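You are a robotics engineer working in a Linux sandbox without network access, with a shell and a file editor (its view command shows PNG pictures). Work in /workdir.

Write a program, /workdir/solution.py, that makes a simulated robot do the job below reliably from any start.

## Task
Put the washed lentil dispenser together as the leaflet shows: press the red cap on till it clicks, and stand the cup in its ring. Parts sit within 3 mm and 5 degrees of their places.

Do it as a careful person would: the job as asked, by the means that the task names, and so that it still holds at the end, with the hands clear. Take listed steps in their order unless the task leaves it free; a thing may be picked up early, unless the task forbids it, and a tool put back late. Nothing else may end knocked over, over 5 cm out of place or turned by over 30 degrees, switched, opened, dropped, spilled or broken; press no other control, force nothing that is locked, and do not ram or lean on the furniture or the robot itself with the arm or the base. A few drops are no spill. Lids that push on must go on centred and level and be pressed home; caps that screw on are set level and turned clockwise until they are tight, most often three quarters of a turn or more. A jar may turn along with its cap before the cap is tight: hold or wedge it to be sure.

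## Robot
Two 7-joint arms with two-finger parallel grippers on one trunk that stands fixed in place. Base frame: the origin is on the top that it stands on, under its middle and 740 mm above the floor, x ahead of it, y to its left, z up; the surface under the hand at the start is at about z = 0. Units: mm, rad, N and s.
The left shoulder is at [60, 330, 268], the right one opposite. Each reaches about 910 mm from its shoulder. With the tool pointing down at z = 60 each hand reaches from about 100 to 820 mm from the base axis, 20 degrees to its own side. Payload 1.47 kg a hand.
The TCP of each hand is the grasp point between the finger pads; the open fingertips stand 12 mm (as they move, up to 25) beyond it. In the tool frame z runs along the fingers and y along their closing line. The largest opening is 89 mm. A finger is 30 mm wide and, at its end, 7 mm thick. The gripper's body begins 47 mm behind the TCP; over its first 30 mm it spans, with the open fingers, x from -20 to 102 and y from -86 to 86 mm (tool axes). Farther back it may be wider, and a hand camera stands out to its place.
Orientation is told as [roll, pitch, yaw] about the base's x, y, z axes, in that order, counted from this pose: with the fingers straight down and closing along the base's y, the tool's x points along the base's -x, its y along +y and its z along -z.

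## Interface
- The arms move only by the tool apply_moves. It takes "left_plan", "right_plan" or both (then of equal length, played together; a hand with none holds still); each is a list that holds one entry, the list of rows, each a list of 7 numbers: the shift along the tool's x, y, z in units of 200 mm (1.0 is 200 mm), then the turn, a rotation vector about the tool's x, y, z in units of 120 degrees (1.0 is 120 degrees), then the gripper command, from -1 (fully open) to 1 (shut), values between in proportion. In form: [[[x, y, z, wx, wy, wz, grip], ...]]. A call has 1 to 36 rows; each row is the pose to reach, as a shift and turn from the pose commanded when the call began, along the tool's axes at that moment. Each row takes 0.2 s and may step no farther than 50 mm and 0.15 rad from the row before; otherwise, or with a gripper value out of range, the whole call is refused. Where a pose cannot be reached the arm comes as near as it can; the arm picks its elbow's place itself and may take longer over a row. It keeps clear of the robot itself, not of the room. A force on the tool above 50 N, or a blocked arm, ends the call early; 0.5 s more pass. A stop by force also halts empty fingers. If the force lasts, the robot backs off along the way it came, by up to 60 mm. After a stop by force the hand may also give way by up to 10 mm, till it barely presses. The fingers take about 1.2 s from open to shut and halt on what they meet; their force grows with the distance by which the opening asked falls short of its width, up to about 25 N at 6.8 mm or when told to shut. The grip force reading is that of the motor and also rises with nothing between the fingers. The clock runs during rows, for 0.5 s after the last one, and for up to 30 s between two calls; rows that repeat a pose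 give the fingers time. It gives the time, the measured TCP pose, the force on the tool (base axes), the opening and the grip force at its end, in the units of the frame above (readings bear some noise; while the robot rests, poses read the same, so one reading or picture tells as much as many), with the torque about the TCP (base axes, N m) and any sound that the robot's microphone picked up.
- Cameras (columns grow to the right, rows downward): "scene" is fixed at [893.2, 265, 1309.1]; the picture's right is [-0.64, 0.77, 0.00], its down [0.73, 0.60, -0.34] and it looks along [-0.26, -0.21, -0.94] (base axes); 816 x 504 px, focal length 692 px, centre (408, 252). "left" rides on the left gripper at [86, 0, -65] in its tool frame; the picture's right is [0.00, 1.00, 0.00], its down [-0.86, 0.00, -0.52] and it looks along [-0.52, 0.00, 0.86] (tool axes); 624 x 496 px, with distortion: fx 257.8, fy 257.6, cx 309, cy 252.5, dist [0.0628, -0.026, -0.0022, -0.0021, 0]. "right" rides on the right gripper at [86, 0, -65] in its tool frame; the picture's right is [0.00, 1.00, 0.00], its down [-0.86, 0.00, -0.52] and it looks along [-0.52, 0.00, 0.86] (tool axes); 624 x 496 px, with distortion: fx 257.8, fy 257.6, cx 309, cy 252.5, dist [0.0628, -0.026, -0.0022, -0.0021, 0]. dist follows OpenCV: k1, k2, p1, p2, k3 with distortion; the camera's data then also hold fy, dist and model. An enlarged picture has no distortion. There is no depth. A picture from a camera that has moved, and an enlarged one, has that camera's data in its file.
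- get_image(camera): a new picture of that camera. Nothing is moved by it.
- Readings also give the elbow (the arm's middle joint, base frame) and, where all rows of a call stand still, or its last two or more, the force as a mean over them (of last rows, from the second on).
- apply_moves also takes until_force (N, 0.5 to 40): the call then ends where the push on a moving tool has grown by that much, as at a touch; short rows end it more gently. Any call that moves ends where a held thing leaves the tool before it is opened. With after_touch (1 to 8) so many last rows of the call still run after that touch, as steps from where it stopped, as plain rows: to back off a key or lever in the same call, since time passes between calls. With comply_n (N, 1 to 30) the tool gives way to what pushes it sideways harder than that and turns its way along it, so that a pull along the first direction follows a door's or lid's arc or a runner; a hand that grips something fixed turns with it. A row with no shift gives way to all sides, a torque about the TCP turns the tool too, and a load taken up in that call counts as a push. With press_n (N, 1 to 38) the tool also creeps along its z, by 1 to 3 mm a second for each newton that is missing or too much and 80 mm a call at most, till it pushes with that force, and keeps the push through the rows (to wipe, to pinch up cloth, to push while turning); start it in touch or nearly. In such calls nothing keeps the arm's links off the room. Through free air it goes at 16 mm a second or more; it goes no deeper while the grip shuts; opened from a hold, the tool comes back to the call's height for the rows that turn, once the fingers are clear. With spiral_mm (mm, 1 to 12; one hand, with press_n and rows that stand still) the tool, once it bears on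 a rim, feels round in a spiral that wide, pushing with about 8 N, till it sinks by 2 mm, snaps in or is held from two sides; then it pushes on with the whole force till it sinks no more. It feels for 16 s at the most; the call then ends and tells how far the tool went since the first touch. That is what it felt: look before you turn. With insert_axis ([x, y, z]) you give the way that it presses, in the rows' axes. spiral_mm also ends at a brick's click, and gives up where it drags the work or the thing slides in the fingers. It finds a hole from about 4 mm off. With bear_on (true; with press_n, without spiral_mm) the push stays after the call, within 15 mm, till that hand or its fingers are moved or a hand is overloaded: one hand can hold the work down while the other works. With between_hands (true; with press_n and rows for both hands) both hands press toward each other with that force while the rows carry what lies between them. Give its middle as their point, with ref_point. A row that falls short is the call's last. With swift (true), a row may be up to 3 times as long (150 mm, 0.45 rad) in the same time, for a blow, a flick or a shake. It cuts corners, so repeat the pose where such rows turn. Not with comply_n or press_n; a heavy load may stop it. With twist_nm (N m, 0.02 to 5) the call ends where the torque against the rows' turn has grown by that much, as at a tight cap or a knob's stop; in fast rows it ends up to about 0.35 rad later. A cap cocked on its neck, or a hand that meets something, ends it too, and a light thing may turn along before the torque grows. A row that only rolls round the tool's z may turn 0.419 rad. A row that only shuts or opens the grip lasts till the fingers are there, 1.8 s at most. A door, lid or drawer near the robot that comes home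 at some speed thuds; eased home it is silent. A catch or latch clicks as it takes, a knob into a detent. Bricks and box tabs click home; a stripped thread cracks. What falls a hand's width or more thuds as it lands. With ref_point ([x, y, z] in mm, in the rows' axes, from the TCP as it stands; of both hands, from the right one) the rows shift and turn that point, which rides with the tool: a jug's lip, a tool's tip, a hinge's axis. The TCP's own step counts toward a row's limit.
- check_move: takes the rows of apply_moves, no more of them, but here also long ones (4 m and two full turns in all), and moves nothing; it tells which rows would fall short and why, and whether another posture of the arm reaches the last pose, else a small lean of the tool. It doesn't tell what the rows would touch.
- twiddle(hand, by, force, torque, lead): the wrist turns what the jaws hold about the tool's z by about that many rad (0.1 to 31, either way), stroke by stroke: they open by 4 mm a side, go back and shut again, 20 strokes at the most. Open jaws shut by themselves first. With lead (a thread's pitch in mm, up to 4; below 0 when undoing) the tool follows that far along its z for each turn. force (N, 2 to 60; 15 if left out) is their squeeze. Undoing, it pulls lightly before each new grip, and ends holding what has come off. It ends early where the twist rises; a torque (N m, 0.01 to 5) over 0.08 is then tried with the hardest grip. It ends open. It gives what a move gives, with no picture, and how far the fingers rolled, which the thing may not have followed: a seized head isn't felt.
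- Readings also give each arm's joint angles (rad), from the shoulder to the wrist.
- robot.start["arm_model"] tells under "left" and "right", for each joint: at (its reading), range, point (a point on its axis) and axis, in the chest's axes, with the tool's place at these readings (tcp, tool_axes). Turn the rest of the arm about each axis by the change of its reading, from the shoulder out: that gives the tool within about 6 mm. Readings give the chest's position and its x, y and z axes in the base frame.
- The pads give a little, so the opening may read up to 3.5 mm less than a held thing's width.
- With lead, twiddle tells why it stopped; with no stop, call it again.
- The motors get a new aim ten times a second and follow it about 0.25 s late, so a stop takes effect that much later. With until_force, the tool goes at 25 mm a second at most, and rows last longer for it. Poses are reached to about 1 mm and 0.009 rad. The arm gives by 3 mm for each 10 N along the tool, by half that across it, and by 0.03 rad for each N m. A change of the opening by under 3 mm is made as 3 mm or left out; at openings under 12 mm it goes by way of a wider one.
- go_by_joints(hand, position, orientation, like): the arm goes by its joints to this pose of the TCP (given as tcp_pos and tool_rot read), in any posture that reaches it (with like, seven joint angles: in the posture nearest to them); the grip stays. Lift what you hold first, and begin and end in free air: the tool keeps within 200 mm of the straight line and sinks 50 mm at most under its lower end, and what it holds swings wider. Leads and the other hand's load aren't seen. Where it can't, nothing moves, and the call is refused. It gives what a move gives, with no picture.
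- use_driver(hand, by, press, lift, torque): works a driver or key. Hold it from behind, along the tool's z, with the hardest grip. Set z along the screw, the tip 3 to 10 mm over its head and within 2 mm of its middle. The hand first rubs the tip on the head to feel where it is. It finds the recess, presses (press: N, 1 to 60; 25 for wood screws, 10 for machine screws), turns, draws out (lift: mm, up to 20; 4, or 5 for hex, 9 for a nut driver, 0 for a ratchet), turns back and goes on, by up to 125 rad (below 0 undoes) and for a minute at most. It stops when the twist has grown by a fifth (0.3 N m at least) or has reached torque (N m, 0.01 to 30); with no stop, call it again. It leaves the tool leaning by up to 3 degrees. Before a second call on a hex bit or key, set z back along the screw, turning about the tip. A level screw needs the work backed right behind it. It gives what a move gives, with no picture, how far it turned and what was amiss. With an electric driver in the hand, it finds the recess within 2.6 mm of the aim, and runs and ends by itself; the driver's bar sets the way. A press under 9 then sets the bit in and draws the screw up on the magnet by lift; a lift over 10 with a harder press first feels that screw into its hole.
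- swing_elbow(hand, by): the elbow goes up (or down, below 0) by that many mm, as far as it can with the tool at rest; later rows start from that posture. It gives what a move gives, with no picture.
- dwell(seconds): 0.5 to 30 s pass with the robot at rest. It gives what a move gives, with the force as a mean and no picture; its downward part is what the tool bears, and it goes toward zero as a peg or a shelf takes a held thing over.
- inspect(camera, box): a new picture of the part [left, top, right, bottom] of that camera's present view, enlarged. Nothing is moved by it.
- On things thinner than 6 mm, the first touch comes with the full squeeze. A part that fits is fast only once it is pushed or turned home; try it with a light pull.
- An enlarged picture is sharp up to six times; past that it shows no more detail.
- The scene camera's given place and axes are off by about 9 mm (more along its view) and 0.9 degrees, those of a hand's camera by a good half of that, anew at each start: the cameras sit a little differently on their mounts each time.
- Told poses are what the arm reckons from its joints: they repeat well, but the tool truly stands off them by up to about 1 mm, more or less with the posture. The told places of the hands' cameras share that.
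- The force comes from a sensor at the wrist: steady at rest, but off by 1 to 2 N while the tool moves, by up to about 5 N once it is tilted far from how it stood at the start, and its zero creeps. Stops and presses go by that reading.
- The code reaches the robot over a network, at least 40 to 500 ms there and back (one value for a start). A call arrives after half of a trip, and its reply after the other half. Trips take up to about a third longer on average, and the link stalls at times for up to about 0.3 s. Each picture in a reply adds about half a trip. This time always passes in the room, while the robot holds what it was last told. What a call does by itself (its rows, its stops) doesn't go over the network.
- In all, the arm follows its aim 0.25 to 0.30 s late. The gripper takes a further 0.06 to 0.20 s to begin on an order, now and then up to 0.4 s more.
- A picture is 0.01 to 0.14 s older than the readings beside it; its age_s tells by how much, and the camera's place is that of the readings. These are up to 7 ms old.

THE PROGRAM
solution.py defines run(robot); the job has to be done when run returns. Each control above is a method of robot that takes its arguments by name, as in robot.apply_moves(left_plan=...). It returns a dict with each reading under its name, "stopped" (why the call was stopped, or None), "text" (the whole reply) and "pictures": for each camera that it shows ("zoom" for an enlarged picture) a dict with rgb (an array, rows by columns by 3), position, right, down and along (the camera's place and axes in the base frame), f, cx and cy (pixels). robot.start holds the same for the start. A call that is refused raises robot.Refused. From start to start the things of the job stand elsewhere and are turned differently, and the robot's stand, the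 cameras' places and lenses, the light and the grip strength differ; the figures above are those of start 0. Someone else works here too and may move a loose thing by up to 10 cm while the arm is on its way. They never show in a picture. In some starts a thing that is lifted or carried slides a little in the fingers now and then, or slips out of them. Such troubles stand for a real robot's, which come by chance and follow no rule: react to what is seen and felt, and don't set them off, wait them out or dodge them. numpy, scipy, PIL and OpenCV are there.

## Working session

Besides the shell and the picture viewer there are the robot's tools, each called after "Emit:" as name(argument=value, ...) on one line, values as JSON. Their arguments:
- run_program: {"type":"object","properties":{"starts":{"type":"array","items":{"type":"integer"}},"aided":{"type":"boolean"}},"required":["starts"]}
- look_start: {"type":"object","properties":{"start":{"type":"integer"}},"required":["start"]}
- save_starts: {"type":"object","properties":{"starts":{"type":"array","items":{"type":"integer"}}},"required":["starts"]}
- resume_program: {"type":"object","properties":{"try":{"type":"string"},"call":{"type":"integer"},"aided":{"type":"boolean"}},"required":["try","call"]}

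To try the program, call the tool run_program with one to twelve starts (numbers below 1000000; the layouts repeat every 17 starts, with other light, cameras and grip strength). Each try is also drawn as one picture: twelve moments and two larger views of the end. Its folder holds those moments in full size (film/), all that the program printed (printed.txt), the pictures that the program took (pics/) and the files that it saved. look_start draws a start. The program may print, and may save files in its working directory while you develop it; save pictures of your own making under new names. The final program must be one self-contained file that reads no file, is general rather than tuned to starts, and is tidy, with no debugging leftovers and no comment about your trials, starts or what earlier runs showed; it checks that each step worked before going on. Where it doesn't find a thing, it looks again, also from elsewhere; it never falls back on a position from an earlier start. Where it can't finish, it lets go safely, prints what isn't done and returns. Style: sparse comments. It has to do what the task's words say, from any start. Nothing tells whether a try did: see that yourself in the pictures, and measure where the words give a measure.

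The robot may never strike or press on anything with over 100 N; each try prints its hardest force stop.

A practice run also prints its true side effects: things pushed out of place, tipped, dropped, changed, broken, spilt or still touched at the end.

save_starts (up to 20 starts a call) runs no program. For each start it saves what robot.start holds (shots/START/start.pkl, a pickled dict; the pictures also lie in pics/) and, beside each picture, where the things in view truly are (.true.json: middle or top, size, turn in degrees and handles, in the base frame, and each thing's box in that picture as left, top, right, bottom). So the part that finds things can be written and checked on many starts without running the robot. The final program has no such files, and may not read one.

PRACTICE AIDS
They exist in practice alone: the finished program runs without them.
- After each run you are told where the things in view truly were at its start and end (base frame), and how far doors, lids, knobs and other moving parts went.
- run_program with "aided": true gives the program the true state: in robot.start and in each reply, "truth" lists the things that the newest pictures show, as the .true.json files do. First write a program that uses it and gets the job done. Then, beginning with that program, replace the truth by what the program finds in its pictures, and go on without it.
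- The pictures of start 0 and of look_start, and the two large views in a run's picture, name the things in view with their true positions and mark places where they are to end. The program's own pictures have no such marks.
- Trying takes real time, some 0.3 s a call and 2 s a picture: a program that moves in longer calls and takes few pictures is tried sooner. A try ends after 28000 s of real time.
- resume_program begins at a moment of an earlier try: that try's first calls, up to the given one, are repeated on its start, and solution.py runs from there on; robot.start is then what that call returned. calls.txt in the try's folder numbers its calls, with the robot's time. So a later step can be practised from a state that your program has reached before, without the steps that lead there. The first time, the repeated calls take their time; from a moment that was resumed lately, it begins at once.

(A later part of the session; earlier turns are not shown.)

```bash
cd /workdir/dev; wc -l *.py; ls ../runs | tail -8; cat g_job.py
```

```text
   118 a_geom.py
   321 b_models.py
     4 build.py
    48 c_view.py
   232 c_vision.py
    70 d_grips.py
   131 d_kin.py
    22 data.py
   275 e_arm.py
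     5 ed.py
   117 f_plan.py
    25 fake.py
   179 g_eyes.py
   362 g_job.py
    14 mont.py
    20 t_cal.py
    29 t_cal0.py
    19 t_dims.py
    34 t_find.py
    33 t_fit1.py
    12 t_grip.py
    20 t_hop.py
    28 t_kin.py
    12 t_kin2.py
     7 t_mem.py
    72 t_par.py
    31 t_plan.py
    15 t_plan2.py
    20 t_sh.py
   152 t_shape.py
    11 t_v.py
    22 t_vis.py
    37 x_base.py
    32 x_collect.py
    19 x_exp.py
    89 x_log.py
  2637 total
030_start10
031_start10
032_start10
033_start10
034_start10
035_start18
035_start19
035_start20


# ---------------------------------------------------------------- the job

KNOB_FACE, CAP_FACE = at(22), turn(Z, 180) @ at(18)
TRIAL_OFFSETS = [(0, 0), (0, 0), (1.2, 0), (-1.2, 0), (0, 1.2), (0, -1.2)]


def aligned(name, T, reference):
    """The same pose of the part, counted so that it is turned least from the reference."""
    return min((T @ S for S in SEATS[name].turns), key=lambda one: apart(one, reference)[1])


class Job:
    def __init__(self, robot):
        self.link, self.world = Link(robot), World()
        self.places, self.fitted = self.world.places, self.world.fitted
        self.arms = [Arm(self.link, self.world, side) for side in ("right", "left")]
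        self.arms[0].other, self.arms[1].other = self.arms[::-1]
        self.eyes = Eyes(self.world, self.arms)
        self.grips = all_grips()
        self.missing, self.fumbled = None, False

    def seat(self, name):
        return self.places[SEATS[name].mate] @ SEATS[name].T

    def fits(self, name, grips=None, arms=None):
        ways = []
        for arm in arms or self.arms:
            own = ways_to_fit(arm, name, self.seat(name), grips or self.grips[name])
            if own and name == "cap":
                backings = ways_to_push(arm.other, self.places["axle"] @ KNOB_FACE)
                own = [way._replace(cost=with_backing(way, backings)[0]) for way in own]
            ways += [way for way in own if way.cost < np.inf]
        return ways

    def via_table(self, name, takes, fits):
        """One of these grips, and a way to set the part down from it where a grip that fits can take it."""
        def at_spots(spots, ways):
            return [way for arm in self.arms for way in ways_to_take(arm, name, spots, used(ways, arm, 9))]

        pairs = []
        for _ in range(12 if takes and fits else 0):
            spots = free_places(self.world, name, 8)
            retakes = followed(at_spots(spots, fits), fits)
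            for spot in spots:
                retake = cheapest(way for way in retakes if any(np.allclose(spot @ S, way.part) for S in SEATS[name].turns))
                downs = at_spots([spot], takes) if retake else []
                take = cheapest(followed(takes, downs))
                if take:
                    down = cheapest(way for way in downs if way.arm is take.arm and way.grip is take.grip)
                    pairs.append((take.cost + retake.cost, take, down))
            if len(pairs) > 3:
                break
        if not pairs:
            raise Missing(name, "lies so that no grip takes it to its seat")
        return min(pairs, key=lambda pair: pair[0])[1:]

    def plan(self, name):
        """A way to take the part, and a way to set it down for another grip if it can't go straight to its seat."""
        takes = [way for arm in self.arms for way in ways_to_take(arm, name, [self.places[name]], self.grips[name])]
        fits = self.fits(name)
        direct = cheapest(followed(takes, fits))
        if direct and direct.cost < cheapest(takes).cost + cheapest(fits).cost + 2.5:
            return direct, None
        try:
            return self.via_table(name, takes, fits)
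        except Missing:
            if direct:
                return direct, None
            raise

    def grasp(self, name, arm, grip, part, posture):
        arm.grip(grip.opening)
        arm.travel(posture)
        expected = part
        for back in (85, 35, 0):
            part = self.places[name] = self.eyes.see(arm, name, part, 4, 4)
            if not near(part, expected, 10, 15):
                raise Setback(f"the {name} has moved")
            if back:
                arm.glide(part @ grip.T @ at(z=-back))
        arm.settle(part @ grip.T @ at(z=-35))
        arm.way_out = [arm.T]
        arm.move(part @ grip.T, 3, until_force=6)
        if not near(arm.T, part @ grip.T, 3, 2):
            raise Setback(f"the fingers met something on their way to the {name}")
        part = self.places[name] = self.eyes.see(arm, name, part, 2, 2)
        arm.grip(0)
        if arm.gap < 1 or abs(arm.gap - grip.width) > 5:
            arm.grip(grip.opening)
            raise Missing(name)
        arm.held, arm.hold, arm.pinch = name, inv(arm.T) @ self.places.pop(name), grip
        arm.way_out, arm.clarity = [], 1.0

    def take(self, name, way):
        arm = way.arm
        arm.other.park()
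        self.grasp(name, arm, way.grip, way.part, way.postures[0])
        arm.glide(at(z=20) @ arm.T, 4)
        arm.glide(at(z=120) @ arm.T, 20)
        self.eyes.see_held(arm)

    def let_go(self, arm):
        self.places[arm.held] = arm.T @ arm.hold
        arm.held, arm.way_out = None, []
        arm.grip(arm.pinch.opening)
        arm.glide(arm.T @ at(z=-25), 5)
        arm.glide(arm.T @ at(z=-60), 20)

    def set_down(self, way):
        arm, name = way.arm, way.arm.held
        arm.other.park()
        arm.travel(way.postures[-1])
        if not self.fumbled:
            self.eyes.see_held(arm)
        goal = way.part @ inv(arm.hold)
        arm.glide(at(z=70 if self.fumbled else 30) @ goal)
        arm.move(at(z=-2) @ goal, 3, until_force=4)
        if self.fumbled or not near(arm.T, goal, 4, 2):
            self.missing, self.fumbled = name, False
        self.let_go(arm)
        arm.rise()

    def put_away(self, arm):
        """Sets the held part down wherever there is room."""
        for _ in range(10):
            way = cheapest(ways_to_take(arm, arm.held, free_places(self.world, arm.held, 12), [arm.grip_now]))
            if way:
                return self.set_down(way)
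        raise Setback(f"there is no room to set the {arm.held} down")

    def line_up(self, arm, S, offset):
        """Brings the held part to this offset from its seat, by sight, and gives the seat."""
        for _ in range(3):
            seat = self.eyes.see_seat(arm)
            there = near(arm.T @ arm.hold, seat @ pose(offset) @ S, 1, 0.7)
            arm.settle(seat @ pose(offset) @ S @ inv(arm.hold))
            if there:
                break
        return seat

    def push_home(self, arm, seat, axis, step=1.5, **options):
        """Pushes the held part along the axis as far as its seat; tells how far short it stays."""
        def short():
            return (seat - arm.T @ arm.hold)[:3, 3] @ axis

        for _ in range(2):
            if short() > 1.5:
                arm.move(pose((short() + 1) * axis) @ arm.T, step, **{"until_force": 5, **options})
        return short()

    def lower(self, arm, seat):
        """A part that can't be seen in the hand is also let go a little short, to be looked at and put right."""
        return self.push_home(arm, seat, -Z, 2.5, until_force=4) < (7 if arm.pinch.blind else 2.5)

    def slide_tray(self, arm, seat):
        arm.move(at(z=(seat - arm.T @ arm.hold)[2, 3] + 2.5) @ arm.T, 3, until_force=5)
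        return self.push_home(arm, seat, seat[:3, 1], 4, until_force=8, comply_n=3) < 3.5 and self.lower(arm, seat)

    def thread_axle(self, arm, seat):
        """The collar enters only when centred and barely pressed, so the last stretch is made weaving."""
        axis, rest = -seat[:3, 0], arm.force
        if self.push_home(arm, seat @ at(6), axis, 2, until_force=4) > 2:
            return False
        phases = np.arange(1, 13) * np.pi / 6
        weave = np.c_[-phases / 6, np.sin(phases), 1.5 * np.sin(2 * phases)] @ seat[:3, :3].T
        for _ in range(12):
            if (arm.T @ arm.hold - seat)[:3, 3] @ axis > 1.8 or (rest - arm.force) @ axis > 4:
                break
            arm.nudge(weave)
        arm.nudge([-0.5 * max(0, (rest - arm.force) @ axis) * axis] * 2)
        return True

    def set_finger(self, way, name, face):
        """Sets the hand's shut fingers on an end face of the axle or cap."""
        arm = way.arm
        arm.grip(0)
        arm.travel(way.postures[0])
        self.places[name] = self.eyes.see(arm, name, self.places[name], 2, 0.5)
        arm.glide(finger_on(self.places[name] @ face @ at(18), way.part))
        arm.way_out, arm.rest = [arm.T], arm.force
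        arm.settle(finger_on(self.places[name] @ face @ at(4), way.part))
        arm.glide(finger_on(self.places[name] @ face @ at(1), way.part), 1)

    def back_knob(self, way):
        """Sets the other hand on the knob, clear of this way, so that the axle can't slide out."""
        backing = with_backing(way, ways_to_push(way.arm.other, self.places["axle"] @ KNOB_FACE))[1]
        if not backing:
            raise Setback("no hand can back the knob")
        way.arm.park()
        self.set_finger(backing, "axle", KNOB_FACE)
        return backing

    def squeeze(self, arm, axis, force):
        """Both hands work toward that force between them and keep their lines; tells whether it clicked."""
        hands = {arm: axis, arm.other: -axis}
        lines = {hand: hand.T for hand in hands}
        for _ in range(30):
            push, backing = ((hand.rest - hand.force) @ inward for hand, inward in hands.items())
            missing = force - (push + backing) / 2
            if abs(missing) < 1.2 or (force and (abs(push - backing) > 7 or (arm.T - lines[arm])[:3, 3] @ axis > 14)):
                break
            step = np.clip(0.45 * missing, -2.5, 1.3)
            forced_back = (arm.other.T - lines[arm.other])[:3, 3] @ axis
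            shift = np.clip(0.25 * (backing - push) - 0.7 * max(0, forced_back - 1.5), -1.3, 1.3)
            advances = {arm: step + shift, arm.other: step * (push > 1.5) - shift}
            plans = {}
            for hand, inward in hands.items():
                depth = (hand.T - lines[hand])[:3, 3] @ inward + advances[hand]
                plans[f"{hand.side}_plan"] = hand.rows([pose(depth * inward) @ lines[hand]] * 3)
            reply = self.link.call("apply_moves", **plans)
            log("sq", *[(hand.T - lines[hand])[:3, 3] @ np.array([axis, np.cross(Z, axis), Z]).T for hand in hands], *["%.1f" % ((hand.rest - hand.force) @ inward) for hand, inward in hands.items()])
            if reply["stopped"] or (force and self.link.clicked):
                break

    def start_cap(self, arm, seat):
        """Slips the cap over the pin and pushes as hard as the grip allows."""
        axis, arm.rest, self.link.clicked = seat[:3, 0], arm.force, False
        for depth in (-9, -6):
            arm.move(pose(((seat @ at(depth) - arm.T @ arm.hold)[:3, 3] @ axis) * axis) @ arm.T, 1.5)
            log("poke", depth, (inv(seat) @ arm.T @ arm.hold)[:3, 3], (arm.rest - arm.force) @ axis)
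            if (arm.rest - arm.force) @ axis > 1.5:
                return False
        self.squeeze(arm, axis, 6)
        entered = (inv(seat) @ arm.T @ arm.hold)[0, 3] > -6
        for force in (16, 0)[not entered or self.link.clicked:]:
            self.squeeze(arm, axis, force)
        return entered

    def click_cap(self, arm, backing):
        """The cap would slide in a grip, so it is pressed on its end face."""
        push = with_backing(backing, ways_to_push(arm, self.places["cap"] @ CAP_FACE))[1]
        if not push:
            raise Setback("no hand can press the cap")
        arm.rise()
        self.set_finger(push, "cap", CAP_FACE)
        for force in (35, 0):
            self.squeeze(arm, self.seat("cap")[:3, 0], force)
        self.withdraw()
        if not self.link.clicked:
            raise Setback("the cap did not click")

    def insert(self, way):
        """From the line-up place into the seat, with new tries a little to each side; then lets go and looks."""
        arm, name, offset = way.arm, way.arm.held, np.array(way.offsets[-1])
        enter = {"tray": self.slide_tray, "axle": self.thread_axle, "cap": self.start_cap}.get(name, self.lower)
        for a, b in TRIAL_OFFSETS:
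            aside = (0, b, a + 0.5) if name in ("axle", "cap") else (a, b, 0)
            seat = self.line_up(arm, way.part, offset + aside)
            arm.way_out.append(arm.T)
            if enter(arm, seat):
                break
            log("blocked", name, (inv(seat) @ arm.T @ arm.hold)[:3, 3])
            arm.glide(arm.way_out.pop(), 5)
        else:
            raise Fumbled(f"the {name} does not go in")
        log("entered", name, (inv(seat) @ arm.T @ arm.hold)[:3, 3])
        self.let_go(arm)

    def confirm(self, arm, name):
        """Looks whether the part sits in its place, and counts it as fitted if so."""
        arm.rise()
        if name == "axle":
            self.eyes.face(arm, self.places[name][:3, 3], heading(self.places[name][:3, 1]))
        self.eyes.see_stand(arm)
        mate = SEATS[name].mate
        view = arm.look(np.r_[around(name, self.places[name]), around(mate, self.places[mate], 4)])
        seat = self.eyes.see_mate(arm, name, view)
        self.places[mate] = seat @ inv(SEATS[name].T)
        T = self.places[name] = aligned(name, self.eyes.see(arm, name, self.places[name], 3, 3, view), seat)
        log("confirm", name, _d(LEVEL, inv(seat) @ T))
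        shift = (inv(seat) @ T)[:3, 3]
        turned = angle(T[:3, 0], seat[:3, 0]) if name in ("wheel", "axle", "cap") else apart(T, seat)[1]
        if norm(shift) > 2.8 or turned > 4 or (name == "axle" and shift[0] > 1.8):
            raise Setback(f"the {name} is not home")
        self.fitted.append(name)

    def install(self, way):
        arm, name = way.arm, way.arm.held
        backing = self.back_knob(way) if name == "cap" else arm.other.park()
        arm.travel(way.postures[0])
        self.eyes.see_held(arm)
        self.eyes.see_stand(arm)
        for offset in way.offsets:
            arm.way_out.append(arm.T)
            arm.glide(self.seat(name) @ pose(offset) @ way.part @ inv(arm.hold), 12)
            if offset is way.offsets[-2]:
                self.eyes.see_seat(arm)
        self.insert(way)
        if name == "cap" and not self.link.clicked:
            self.click_cap(arm, backing)
        self.confirm(arm, name)

    def reseat(self, name):
        """Takes a part that sits badly where it is, and puts it in anew."""
        way = cheapest(self.fits(name))
        if not way:
            raise Setback(f"no grip fits the {name} where it is")
        way.arm.other.park()
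        if name == "cap":
            self.click_cap(way.arm, self.back_knob(way))
        else:
            part = aligned(name, self.places[name], self.seat(name) @ way.part)
            self.grasp(name, way.arm, way.grip, part, way.postures[-1])
            way.arm.glide(pose(self.seat(name)[:3, :3] @ way.offsets[-1]) @ way.arm.T, 4)
            self.insert(way)
        self.confirm(way.arm, name)

    def advance(self, name):
        """One go at the part, from wherever it is now."""
        holder = next((arm for arm in self.arms if arm.held), None)
        if holder and self.fumbled:
            return self.put_away(holder)
        if not holder:
            if name not in self.places:
                raise Missing(name, "has not been seen")
            if near(aligned(name, self.places[name], self.seat(name)), self.seat(name), 25, 15):
                return self.reseat(name)
            take, down = self.plan(name)
            self.take(name, take)
            if down:
                return self.set_down(down)
            holder = take.arm
        way = cheapest(self.fits(name, [holder.grip_now], [holder]))
        return self.install(way) if way else self.put_away(holder)

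    def withdraw(self):
        """Takes both hands out into the open; a part that has left the fingers is to be looked for below them."""
        for arm in self.arms:
            if arm.held and self.link.call("dwell", seconds=1.5) and arm.gap < 1:
                place = arm.T @ arm.hold
                self.places[arm.held] = at(z=KINDS[arm.held].height - apply(place, SHAPES[arm.held].centre)[2]) @ place
                self.missing, self.fumbled, arm.held = arm.held, False, None
            while arm.way_out:
                arm.move(arm.way_out.pop(), 6, until_force=12)
            arm.rise()

    def do(self, name):
        for _ in range(10):
            try:
                self.withdraw()
                if name in self.fitted:
                    return
                if self.missing:
                    self.eyes.search("stand" if self.missing in self.fitted else self.missing)
                    self.missing = None
                self.advance(name)
            except Setback as setback:
                print(f"{name}: {setback}")
                self.missing = setback.name if isinstance(setback, Missing) else self.missing
                self.fumbled |= isinstance(setback, Fumbled)
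        raise Setback(f"the {name} could not be fitted")


def run(robot):
    job = Job(robot)
    job.eyes.survey()
    for name in list(SEATS)[len(job.fitted):]:
        job.do(name)
    for arm in job.arms:
        arm.park()
```

```bash
cd /workdir/dev; cat a_geom.py e_arm.py
```

```text
"""Assembles the lentil dispenser: parts are found by matching edge models to hand-camera pictures."""
from collections import namedtuple
from itertools import product

import cv2
import numpy as np
from scipy.ndimage import median_filter
from scipy.optimize import least_squares
from scipy.sparse.csgraph import dijkstra
from scipy.spatial import ConvexHull
from scipy.spatial.transform import Rotation

# ---------------------------------------------------------------- geometry

X, Y, Z = np.eye(3)
DOWN = np.diag([-1.0, 1.0, -1.0, 1.0])
RNG = np.random.default_rng(1)


class Setback(Exception):
    """A step did not go as planned."""


class NoWay(Setback):
    """An arm cannot go where it is wanted."""


class Fumbled(Setback):
    """The part in the hand has to be set down and taken anew."""


class Missing(Setback):
    """A thing is not where it was thought to be."""

    def __init__(self, name, how="is not where it should be"):
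        super().__init__(f"the {name} {how}")
        self.name = name


def norm(v):
    return np.linalg.norm(v, axis=-1)


def unit(v):
    v = np.asarray(v, float)
    return v / (norm(v)[..., None] + 1e-12)


def pose(p=(0, 0, 0), R=np.eye(3)):
    T = np.eye(4)
    T[:3, 3], T[:3, :3] = p, R
    return T


def at(x=0.0, y=0.0, z=0.0):
    return pose((x, y, z))


def rot(w):
    return cv2.Rodrigues(np.asarray(w, float))[0]


def turn(axis, degrees):
    return pose(R=rot(unit(axis) * np.radians(degrees)))


def rotvec(R):
    return Rotation.from_matrix(R).as_rotvec()


def inv(T):
    return np.linalg.inv(T)


def apply(T, points):
    points = np.asarray(points, float)
    if points.ndim == 1:
        return T[..., :3, :3] @ points + T[..., :3, 3]
    return points @ np.swapaxes(T[..., :3, :3], -1, -2) + T[..., None, :3, 3]


def nudged(T, step):
    """T after a shift and a turn about its own origin, both along the outer axes."""
    return pose(T[:3, 3] + step[:3], rot(step[3:]) @ T[:3, :3])


def difference(A, B):
    return np.r_[B[:3, 3] - A[:3, 3], rotvec(B[:3, :3] @ A[:3, :3].T)]


def apart(A, B):
    """Distance in mm and angle in degrees between two poses."""
    step = difference(A, B)
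    return norm(step[:3]), np.degrees(norm(step[3:]))


def near(A, B, mm, degrees):
    distance, angle = apart(A, B)
    return distance <= mm and angle <= degrees


def between(A, B, mm, radians=0.1):
    """Poses from A (left out) to B in steps no larger than the given ones."""
    step = difference(A, B)
    count = int(max(1, np.ceil(norm(step[:3]) / mm - 1e-6), np.ceil(norm(step[3:]) / radians)))
    return [nudged(A, step * k / count) for k in range(1, count + 1)]


def heading(v):
    return np.degrees(np.arctan2(v[1], v[0]))


def angle(a, b):
    return np.degrees(np.arccos(np.clip(unit(a) @ unit(b), -1, 1)))


def spins(axis, count):
    return [turn(axis, 360 * k / count) for k in range(count)]


class World:
    """Where things are believed to be."""

    def __init__(self):
        self.places = {"room": np.eye(4), "unseen": np.eye(4)}
        self.fitted = []

    def put(self, name, T):
        """Notes a thing's place; the fitted parts go with the stand."""
        for part in self.fitted if name == "stand" else ():
            self.places[part] = T @ inv(self.places[name]) @ self.places[part]
        self.places[name] = T

    def room(self, balls, skip=(), enough=50.0):
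        """Least distance between each set of balls and the things, as far as it is less than enough."""
        flat = balls.reshape(-1, 4)
        room = np.minimum(flat[:, 2] - flat[:, 3], enough)
        for name, T in self.places.items():
            if name not in skip:
                shape, local = SHAPES[name], apply(inv(T), flat[:, :3])
                close = norm(local - local.clip(shape.low, shape.high)) - flat[:, 3] < room
                room[close] = np.minimum(room[close], shape.distance(local[close]) - flat[close, 3])
        return room.reshape(balls.shape[:-1]).min(-1)

    def covers(self, T):
        """The things that may hide something at this place."""
        return {name: place for name, place in self.places.items()
                if name in ("stand", *SEATS) and norm((place - T)[:2, 3]) < 100 + SHAPES[name].radius}


# ---------------------------------------------------------------- arms

TRAVEL_ROOM = 18.0
JOINT_WEIGHTS = np.array([1.0, 1.0, 0.7, 0.7, 0.5, 0.5, 0.25])


def downward(azimuth, pitch=0.0, side=0.0):
    """The hand from above, its camera toward the azimuth and its fingers swung that way by the pitch."""
    return turn(Z, azimuth) @ turn(Y, -pitch) @ turn(X, 180 + side)


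class Link:
    """Passes calls to the robot and keeps its latest readings."""

    def __init__(self, robot):
        self.robot, self.reading, self.last = robot, dict(robot.start), None
        self.clicked = False

    def call(self, control, **arguments):
        try:
            reply = getattr(self.robot, control)(**arguments)
        except self.robot.Refused as refusal:
            raise Setback(f"{control} was refused: {refusal}")
        self.reading.update(reply)
        self.last = control
        self.clicked |= any(sound in reply["text"].partition("heard:")[2] for sound in ("snap", "click"))
        return reply


class Arm:
    def __init__(self, link, world, side):
        start = link.reading
        self.link, self.world, self.side, self.other = link, world, side, None
        chest = pose(start["chest position"], rot(rotvec(np.array(start["chest axes"]).T)))
        self.chain = Chain(start["arm_model"][side], chest)
        self.lens = {key: value for key, value in start["pictures"][side].items() if key != "rgb"}
        self.size = np.array(start["pictures"][side]["rgb"].shape[1::-1])
        self.mount = inv(self.T) @ camera_pose(self.lens)
        self.correction = np.eye(4)
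        self.opening = OPEN
        self.held, self.hold, self.pinch, self.clarity = None, None, None, 0.0
        self.way_out, self.rest = [], np.zeros(3)
        self.outward = np.sign(self.chain.shoulder[1])
        homes = self.chain.postures((pose(self.chain.shoulder + (290, 10 * self.outward, 130)) @ downward(0))[None])[0]
        self.home = homes[self.strain(homes).argmin()]
        self.parked = self.balls(self.home)

    def read(self, name):
        return np.array(self.link.reading[f"{self.side}_{name}"], float)

    @property
    def T(self):
        return pose(self.read("tcp_pos"), Rotation.from_euler("xyz", self.read("tool_rot")).as_matrix()) @ DOWN

    @property
    def q(self):
        return self.read("joint angles")

    @property
    def gap(self):
        return float(self.read("finger_gap"))

    @property
    def force(self):
        return self.read("wrist_force")

    @property
    def grip_now(self):
        return self.pinch._replace(T=inv(self.hold))

    def hand(self):
        balls = hand_balls(self.gap)
        return balls if self.held is None else np.r_[balls, load_balls(self.held, self.hold)]

    def balls(self, q=None):
        q = self.q if q is None else q
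        base = [(*self.chain.shoulder[:2], z, 80) for z in (70, 170, 270)]
        return np.r_[carried(self.chain.forward(q)[0], self.hand()), self.chain.link_balls(q), base]

    def room(self, q):
        """Least distance of the arm, hand and load from everything else, for each posture."""
        hand = carried(self.chain.forward(q)[0], self.hand())
        whole = np.concatenate([hand, self.chain.link_balls(q)], -2)
        return np.min([self.world.room(whole), ball_room(whole, self.other.balls()),
                       ball_room(hand, self.balls()[-3:])], axis=0)

    def strain(self, q):
        """A cost for awkward postures and for those in which the shoulder brushes the leaflet."""
        others = set(SHAPES) - {"leaflet" if "leaflet" in self.world.places else "unseen"}
        return self.chain.strain(q) + 0.16 * (10 - self.world.room(self.chain.shoulder_balls(q), others, 10))

    def route(self, goal):
        """Postures that lead to the goal through free space, found on a lazily checked roadmap."""
        ends = np.array([self.q, goal])
        tools, slack = self.chain.forward(ends)[0], np.minimum(self.room(ends) - 2, TRAVEL_ROOM)
        raised = [self.chain.follow(ends, at(z=rise) @ tools, 6, 200.0)[0] for rise in (50, 110, 190)]
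        known = np.concatenate([ends, *raised])
        spread = RNG.dirichlet(np.full(8, 0.3), 150) @ known + RNG.normal(0, 0.3, (150, 7)) - 0.2 * np.eye(7)[1]
        nodes = np.r_[known[2:], spread]
        nodes = np.r_[ends, nodes[(self.chain.margin(nodes) > 0.1) & (self.room(nodes) > TRAVEL_ROOM + 5)]]
        lengths = norm((nodes[:, None] - nodes) * JOINT_WEIGHTS) + 0.2
        checked = set()
        while len(checked) < 500:
            before = dijkstra(lengths, indices=1, return_predecessors=True)[1]
            if before[0] < 0:
                break
            path = [0]
            while path[-1] != 1:
                path.append(before[path[-1]])
            for a, b in zip(path, path[1:]):
                if (a, b) not in checked:
                    checked |= {(a, b), (b, a)}
                    qs = np.linspace(nodes[a], nodes[b], 2 + int(lengths[a, b] / 0.03))
                    needed = (slack + 60 * norm((qs[:, None] - ends) * JOINT_WEIGHTS)).min(1)
                    if (self.room(qs) < np.minimum(needed, TRAVEL_ROOM)).any():
                        lengths[a, b] = lengths[b, a] = 0
                        break
            else:
                return nodes[path]
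        raise NoWay(f"no free way for the {self.side} arm")

    def travel(self, goal):
        route = self.route(goal)
        for a, b in zip(route, route[1:]):
            legs = int(np.ceil((np.abs(b - a) / (0.7, 0.7, 0.9, 0.9, 1.2, 1.2, 2.8)).max()))
            for q in np.linspace(a, b, legs + 1)[1:]:
                T = self.chain.forward(q)[0] @ DOWN
                angles = Rotation.from_matrix(T[:3, :3]).as_euler("xyz")
                try:
                    stopped = self.link.call("go_by_joints", hand=self.side, position=T[:3, 3].tolist(),
                                             orientation=angles.tolist(), like=q.tolist())["stopped"]
                except Setback:
                    stopped = self.play(self.chain.forward(np.linspace(self.q, q, 37)[1:])[0])
                if stopped:
                    raise Setback(f"the {self.side} arm was stopped: {stopped}")

    def visit(self, tools):
        """Goes to the first of these tool poses that is easy to reach."""
        tools = np.array(tools)
        q, miss = self.chain.follow(self.chain.postures(tools), tools[:, None])
        room = self.room(q)
        cost = 0.3 * np.arange(len(tools))[:, None] + 0.3 * norm((q - self.q) * JOINT_WEIGHTS) + self.strain(q)
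        cost = np.where((miss < 1) & (room > TRAVEL_ROOM), cost + 20 / room.clip(1, 60), np.inf).ravel()
        if cost.min() == np.inf:
            raise NoWay(f"the {self.side} arm cannot get there")
        self.travel(q.reshape(-1, 7)[cost.argmin()])

    def park(self):
        if np.abs(self.q - self.home).max() > 0.2:
            self.travel(self.home)

    def azimuth(self, point):
        return heading(point - self.chain.shoulder)

    def aimed(self, orientation, point, distance):
        """The tool pose of that orientation from which the camera sees the point clear of the fingers."""
        return pose(point) @ orientation @ pose(-apply(self.mount, distance * unit((0, -0.2, 1))))

    def look(self, points):
        """An enlarged picture that holds these points."""
        if self.link.last not in ("dwell", "inspect"):
            self.link.call("dwell", seconds=0.5)
        local = apply(inv(self.T @ self.mount @ self.correction), points)
        flat = np.clip(local[:, :2] / np.maximum(local[:, 2:], 1), -1.3, 1.3)
        squares = (flat ** 2).sum(1, keepdims=True)
        k1, k2 = self.lens.get("dist", (0, 0))[:2]
        pixels = self.lens["f"] * flat * (1 + k1 * squares + k2 * squares ** 2) + (self.lens["cx"], self.lens["cy"])
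        low, high = np.clip(pixels.min(0), 0, self.size), np.clip(pixels.max(0), 0, self.size)
        half = np.clip(((high - low) / self.size).max(), 1 / 7, 0.95) * self.size / 2
        middle = np.clip((low + high) / 2, half, self.size - half)
        reply = self.link.call("inspect", camera=self.side, box=[*map(float, middle - half), *map(float, middle + half)])
        return View(reply["pictures"]["zoom"], self.correction, carried(self.T, jaw_balls(self.gap)))

    def assess(self, paths, hands, skip):
        """A cost and the postures for each path of straight tool moves; the cost is infinite where it can't be done."""
        costs, postures = np.full(len(paths), np.inf), np.zeros((*paths.shape[:2], 7))
        live = np.flatnonzero((paths[:, :, 2, 2] < -0.25).all(1)
                              & (norm(apply(paths, -150 * Z) - self.chain.shoulder) < 790).all(1))
        if not len(live):
            return costs, postures
        dense = np.concatenate(np.linspace(paths[live, :-1], paths[live, 1:], 6), axis=1)
        room = self.world.room(carried(dense, hands[live, None]), [*skip, "unseen"], 10).min(1)
        live, room = live[room > 0.6], room[room > 0.6]
        if not len(live):
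            return costs, postures
        q, track, cost = self.chain.postures(paths[live, 0]), [], 0
        for k in range(paths.shape[1]):
            q, miss = self.chain.follow(q, paths[live, k, None], 4)
            links = self.chain.link_balls(q)
            free = np.minimum(self.world.room(links, ["unseen"]), ball_room(links, self.other.parked))
            swing = np.abs(q - track[-1]).max(-1) if track else 0 * miss
            possible = (miss < 0.3) & (free > 10) & (swing < 0.9)
            cost = np.maximum(cost, np.where(possible, self.strain(q) + 10 / free.clip(1, 50), np.inf))
            track.append(q)
        costs[live] = cost.min(1) + 1.5 / room.clip(1, 10) + 1.5 * (1 + paths[live, 0, 2, 2])
        postures[live] = np.stack(track, 2)[np.arange(len(live)), cost.argmin(1)]
        return costs, postures

    def rows(self, poses):
        grip = 1 - 2 * self.opening / OPEN
        local = inv(self.T) @ np.array(poses)
        turns = rotvec(local[:, :3, :3]) / np.radians(120)
        return [np.c_[local[:, :3, 3] / 200, turns, np.full(len(local), grip)].tolist()]

    def play(self, poses, **options):
        return self.link.call("apply_moves", **{f"{self.side}_plan": self.rows(poses)}, **options)["stopped"]

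    def nudge(self, shifts):
        """Rows that count from the pose last commanded, so that a push is kept."""
        self.play([pose(shift) @ self.T for shift in shifts])

    def move(self, goal, step=30.0, **options):
        """A straight move; tells why it stopped, if it did."""
        while True:
            poses = between(self.T, goal, step)
            stopped = self.play(poses[:36], **options)
            if stopped or len(poses) <= 36:
                return stopped

    def glide(self, goal, step=30.0, **options):
        stopped = self.move(goal, step, **options)
        if stopped or not near(self.T, goal, 5, 2):
            raise Setback(f"the {self.side} hand fell short: {stopped}")

    def settle(self, goal):
        for _ in range(3):
            if not near(self.T, goal, 3, 2):
                self.glide(goal, 5, until_force=7)
            elif not near(self.T, goal, 0.3, 0.2):
                self.glide(goal)

    def grip(self, opening):
        if opening != self.opening:
            self.opening = opening
            self.play([self.T])

    def rise(self):
        """Goes straight up until there is room to travel."""
        for _ in range(4):
            goal = at(z=35) @ self.T
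            if self.room(self.q[None])[0] > TRAVEL_ROOM or self.chain.follow(self.q, goal, 4)[1] > 1:
                return
            self.move(goal)
```

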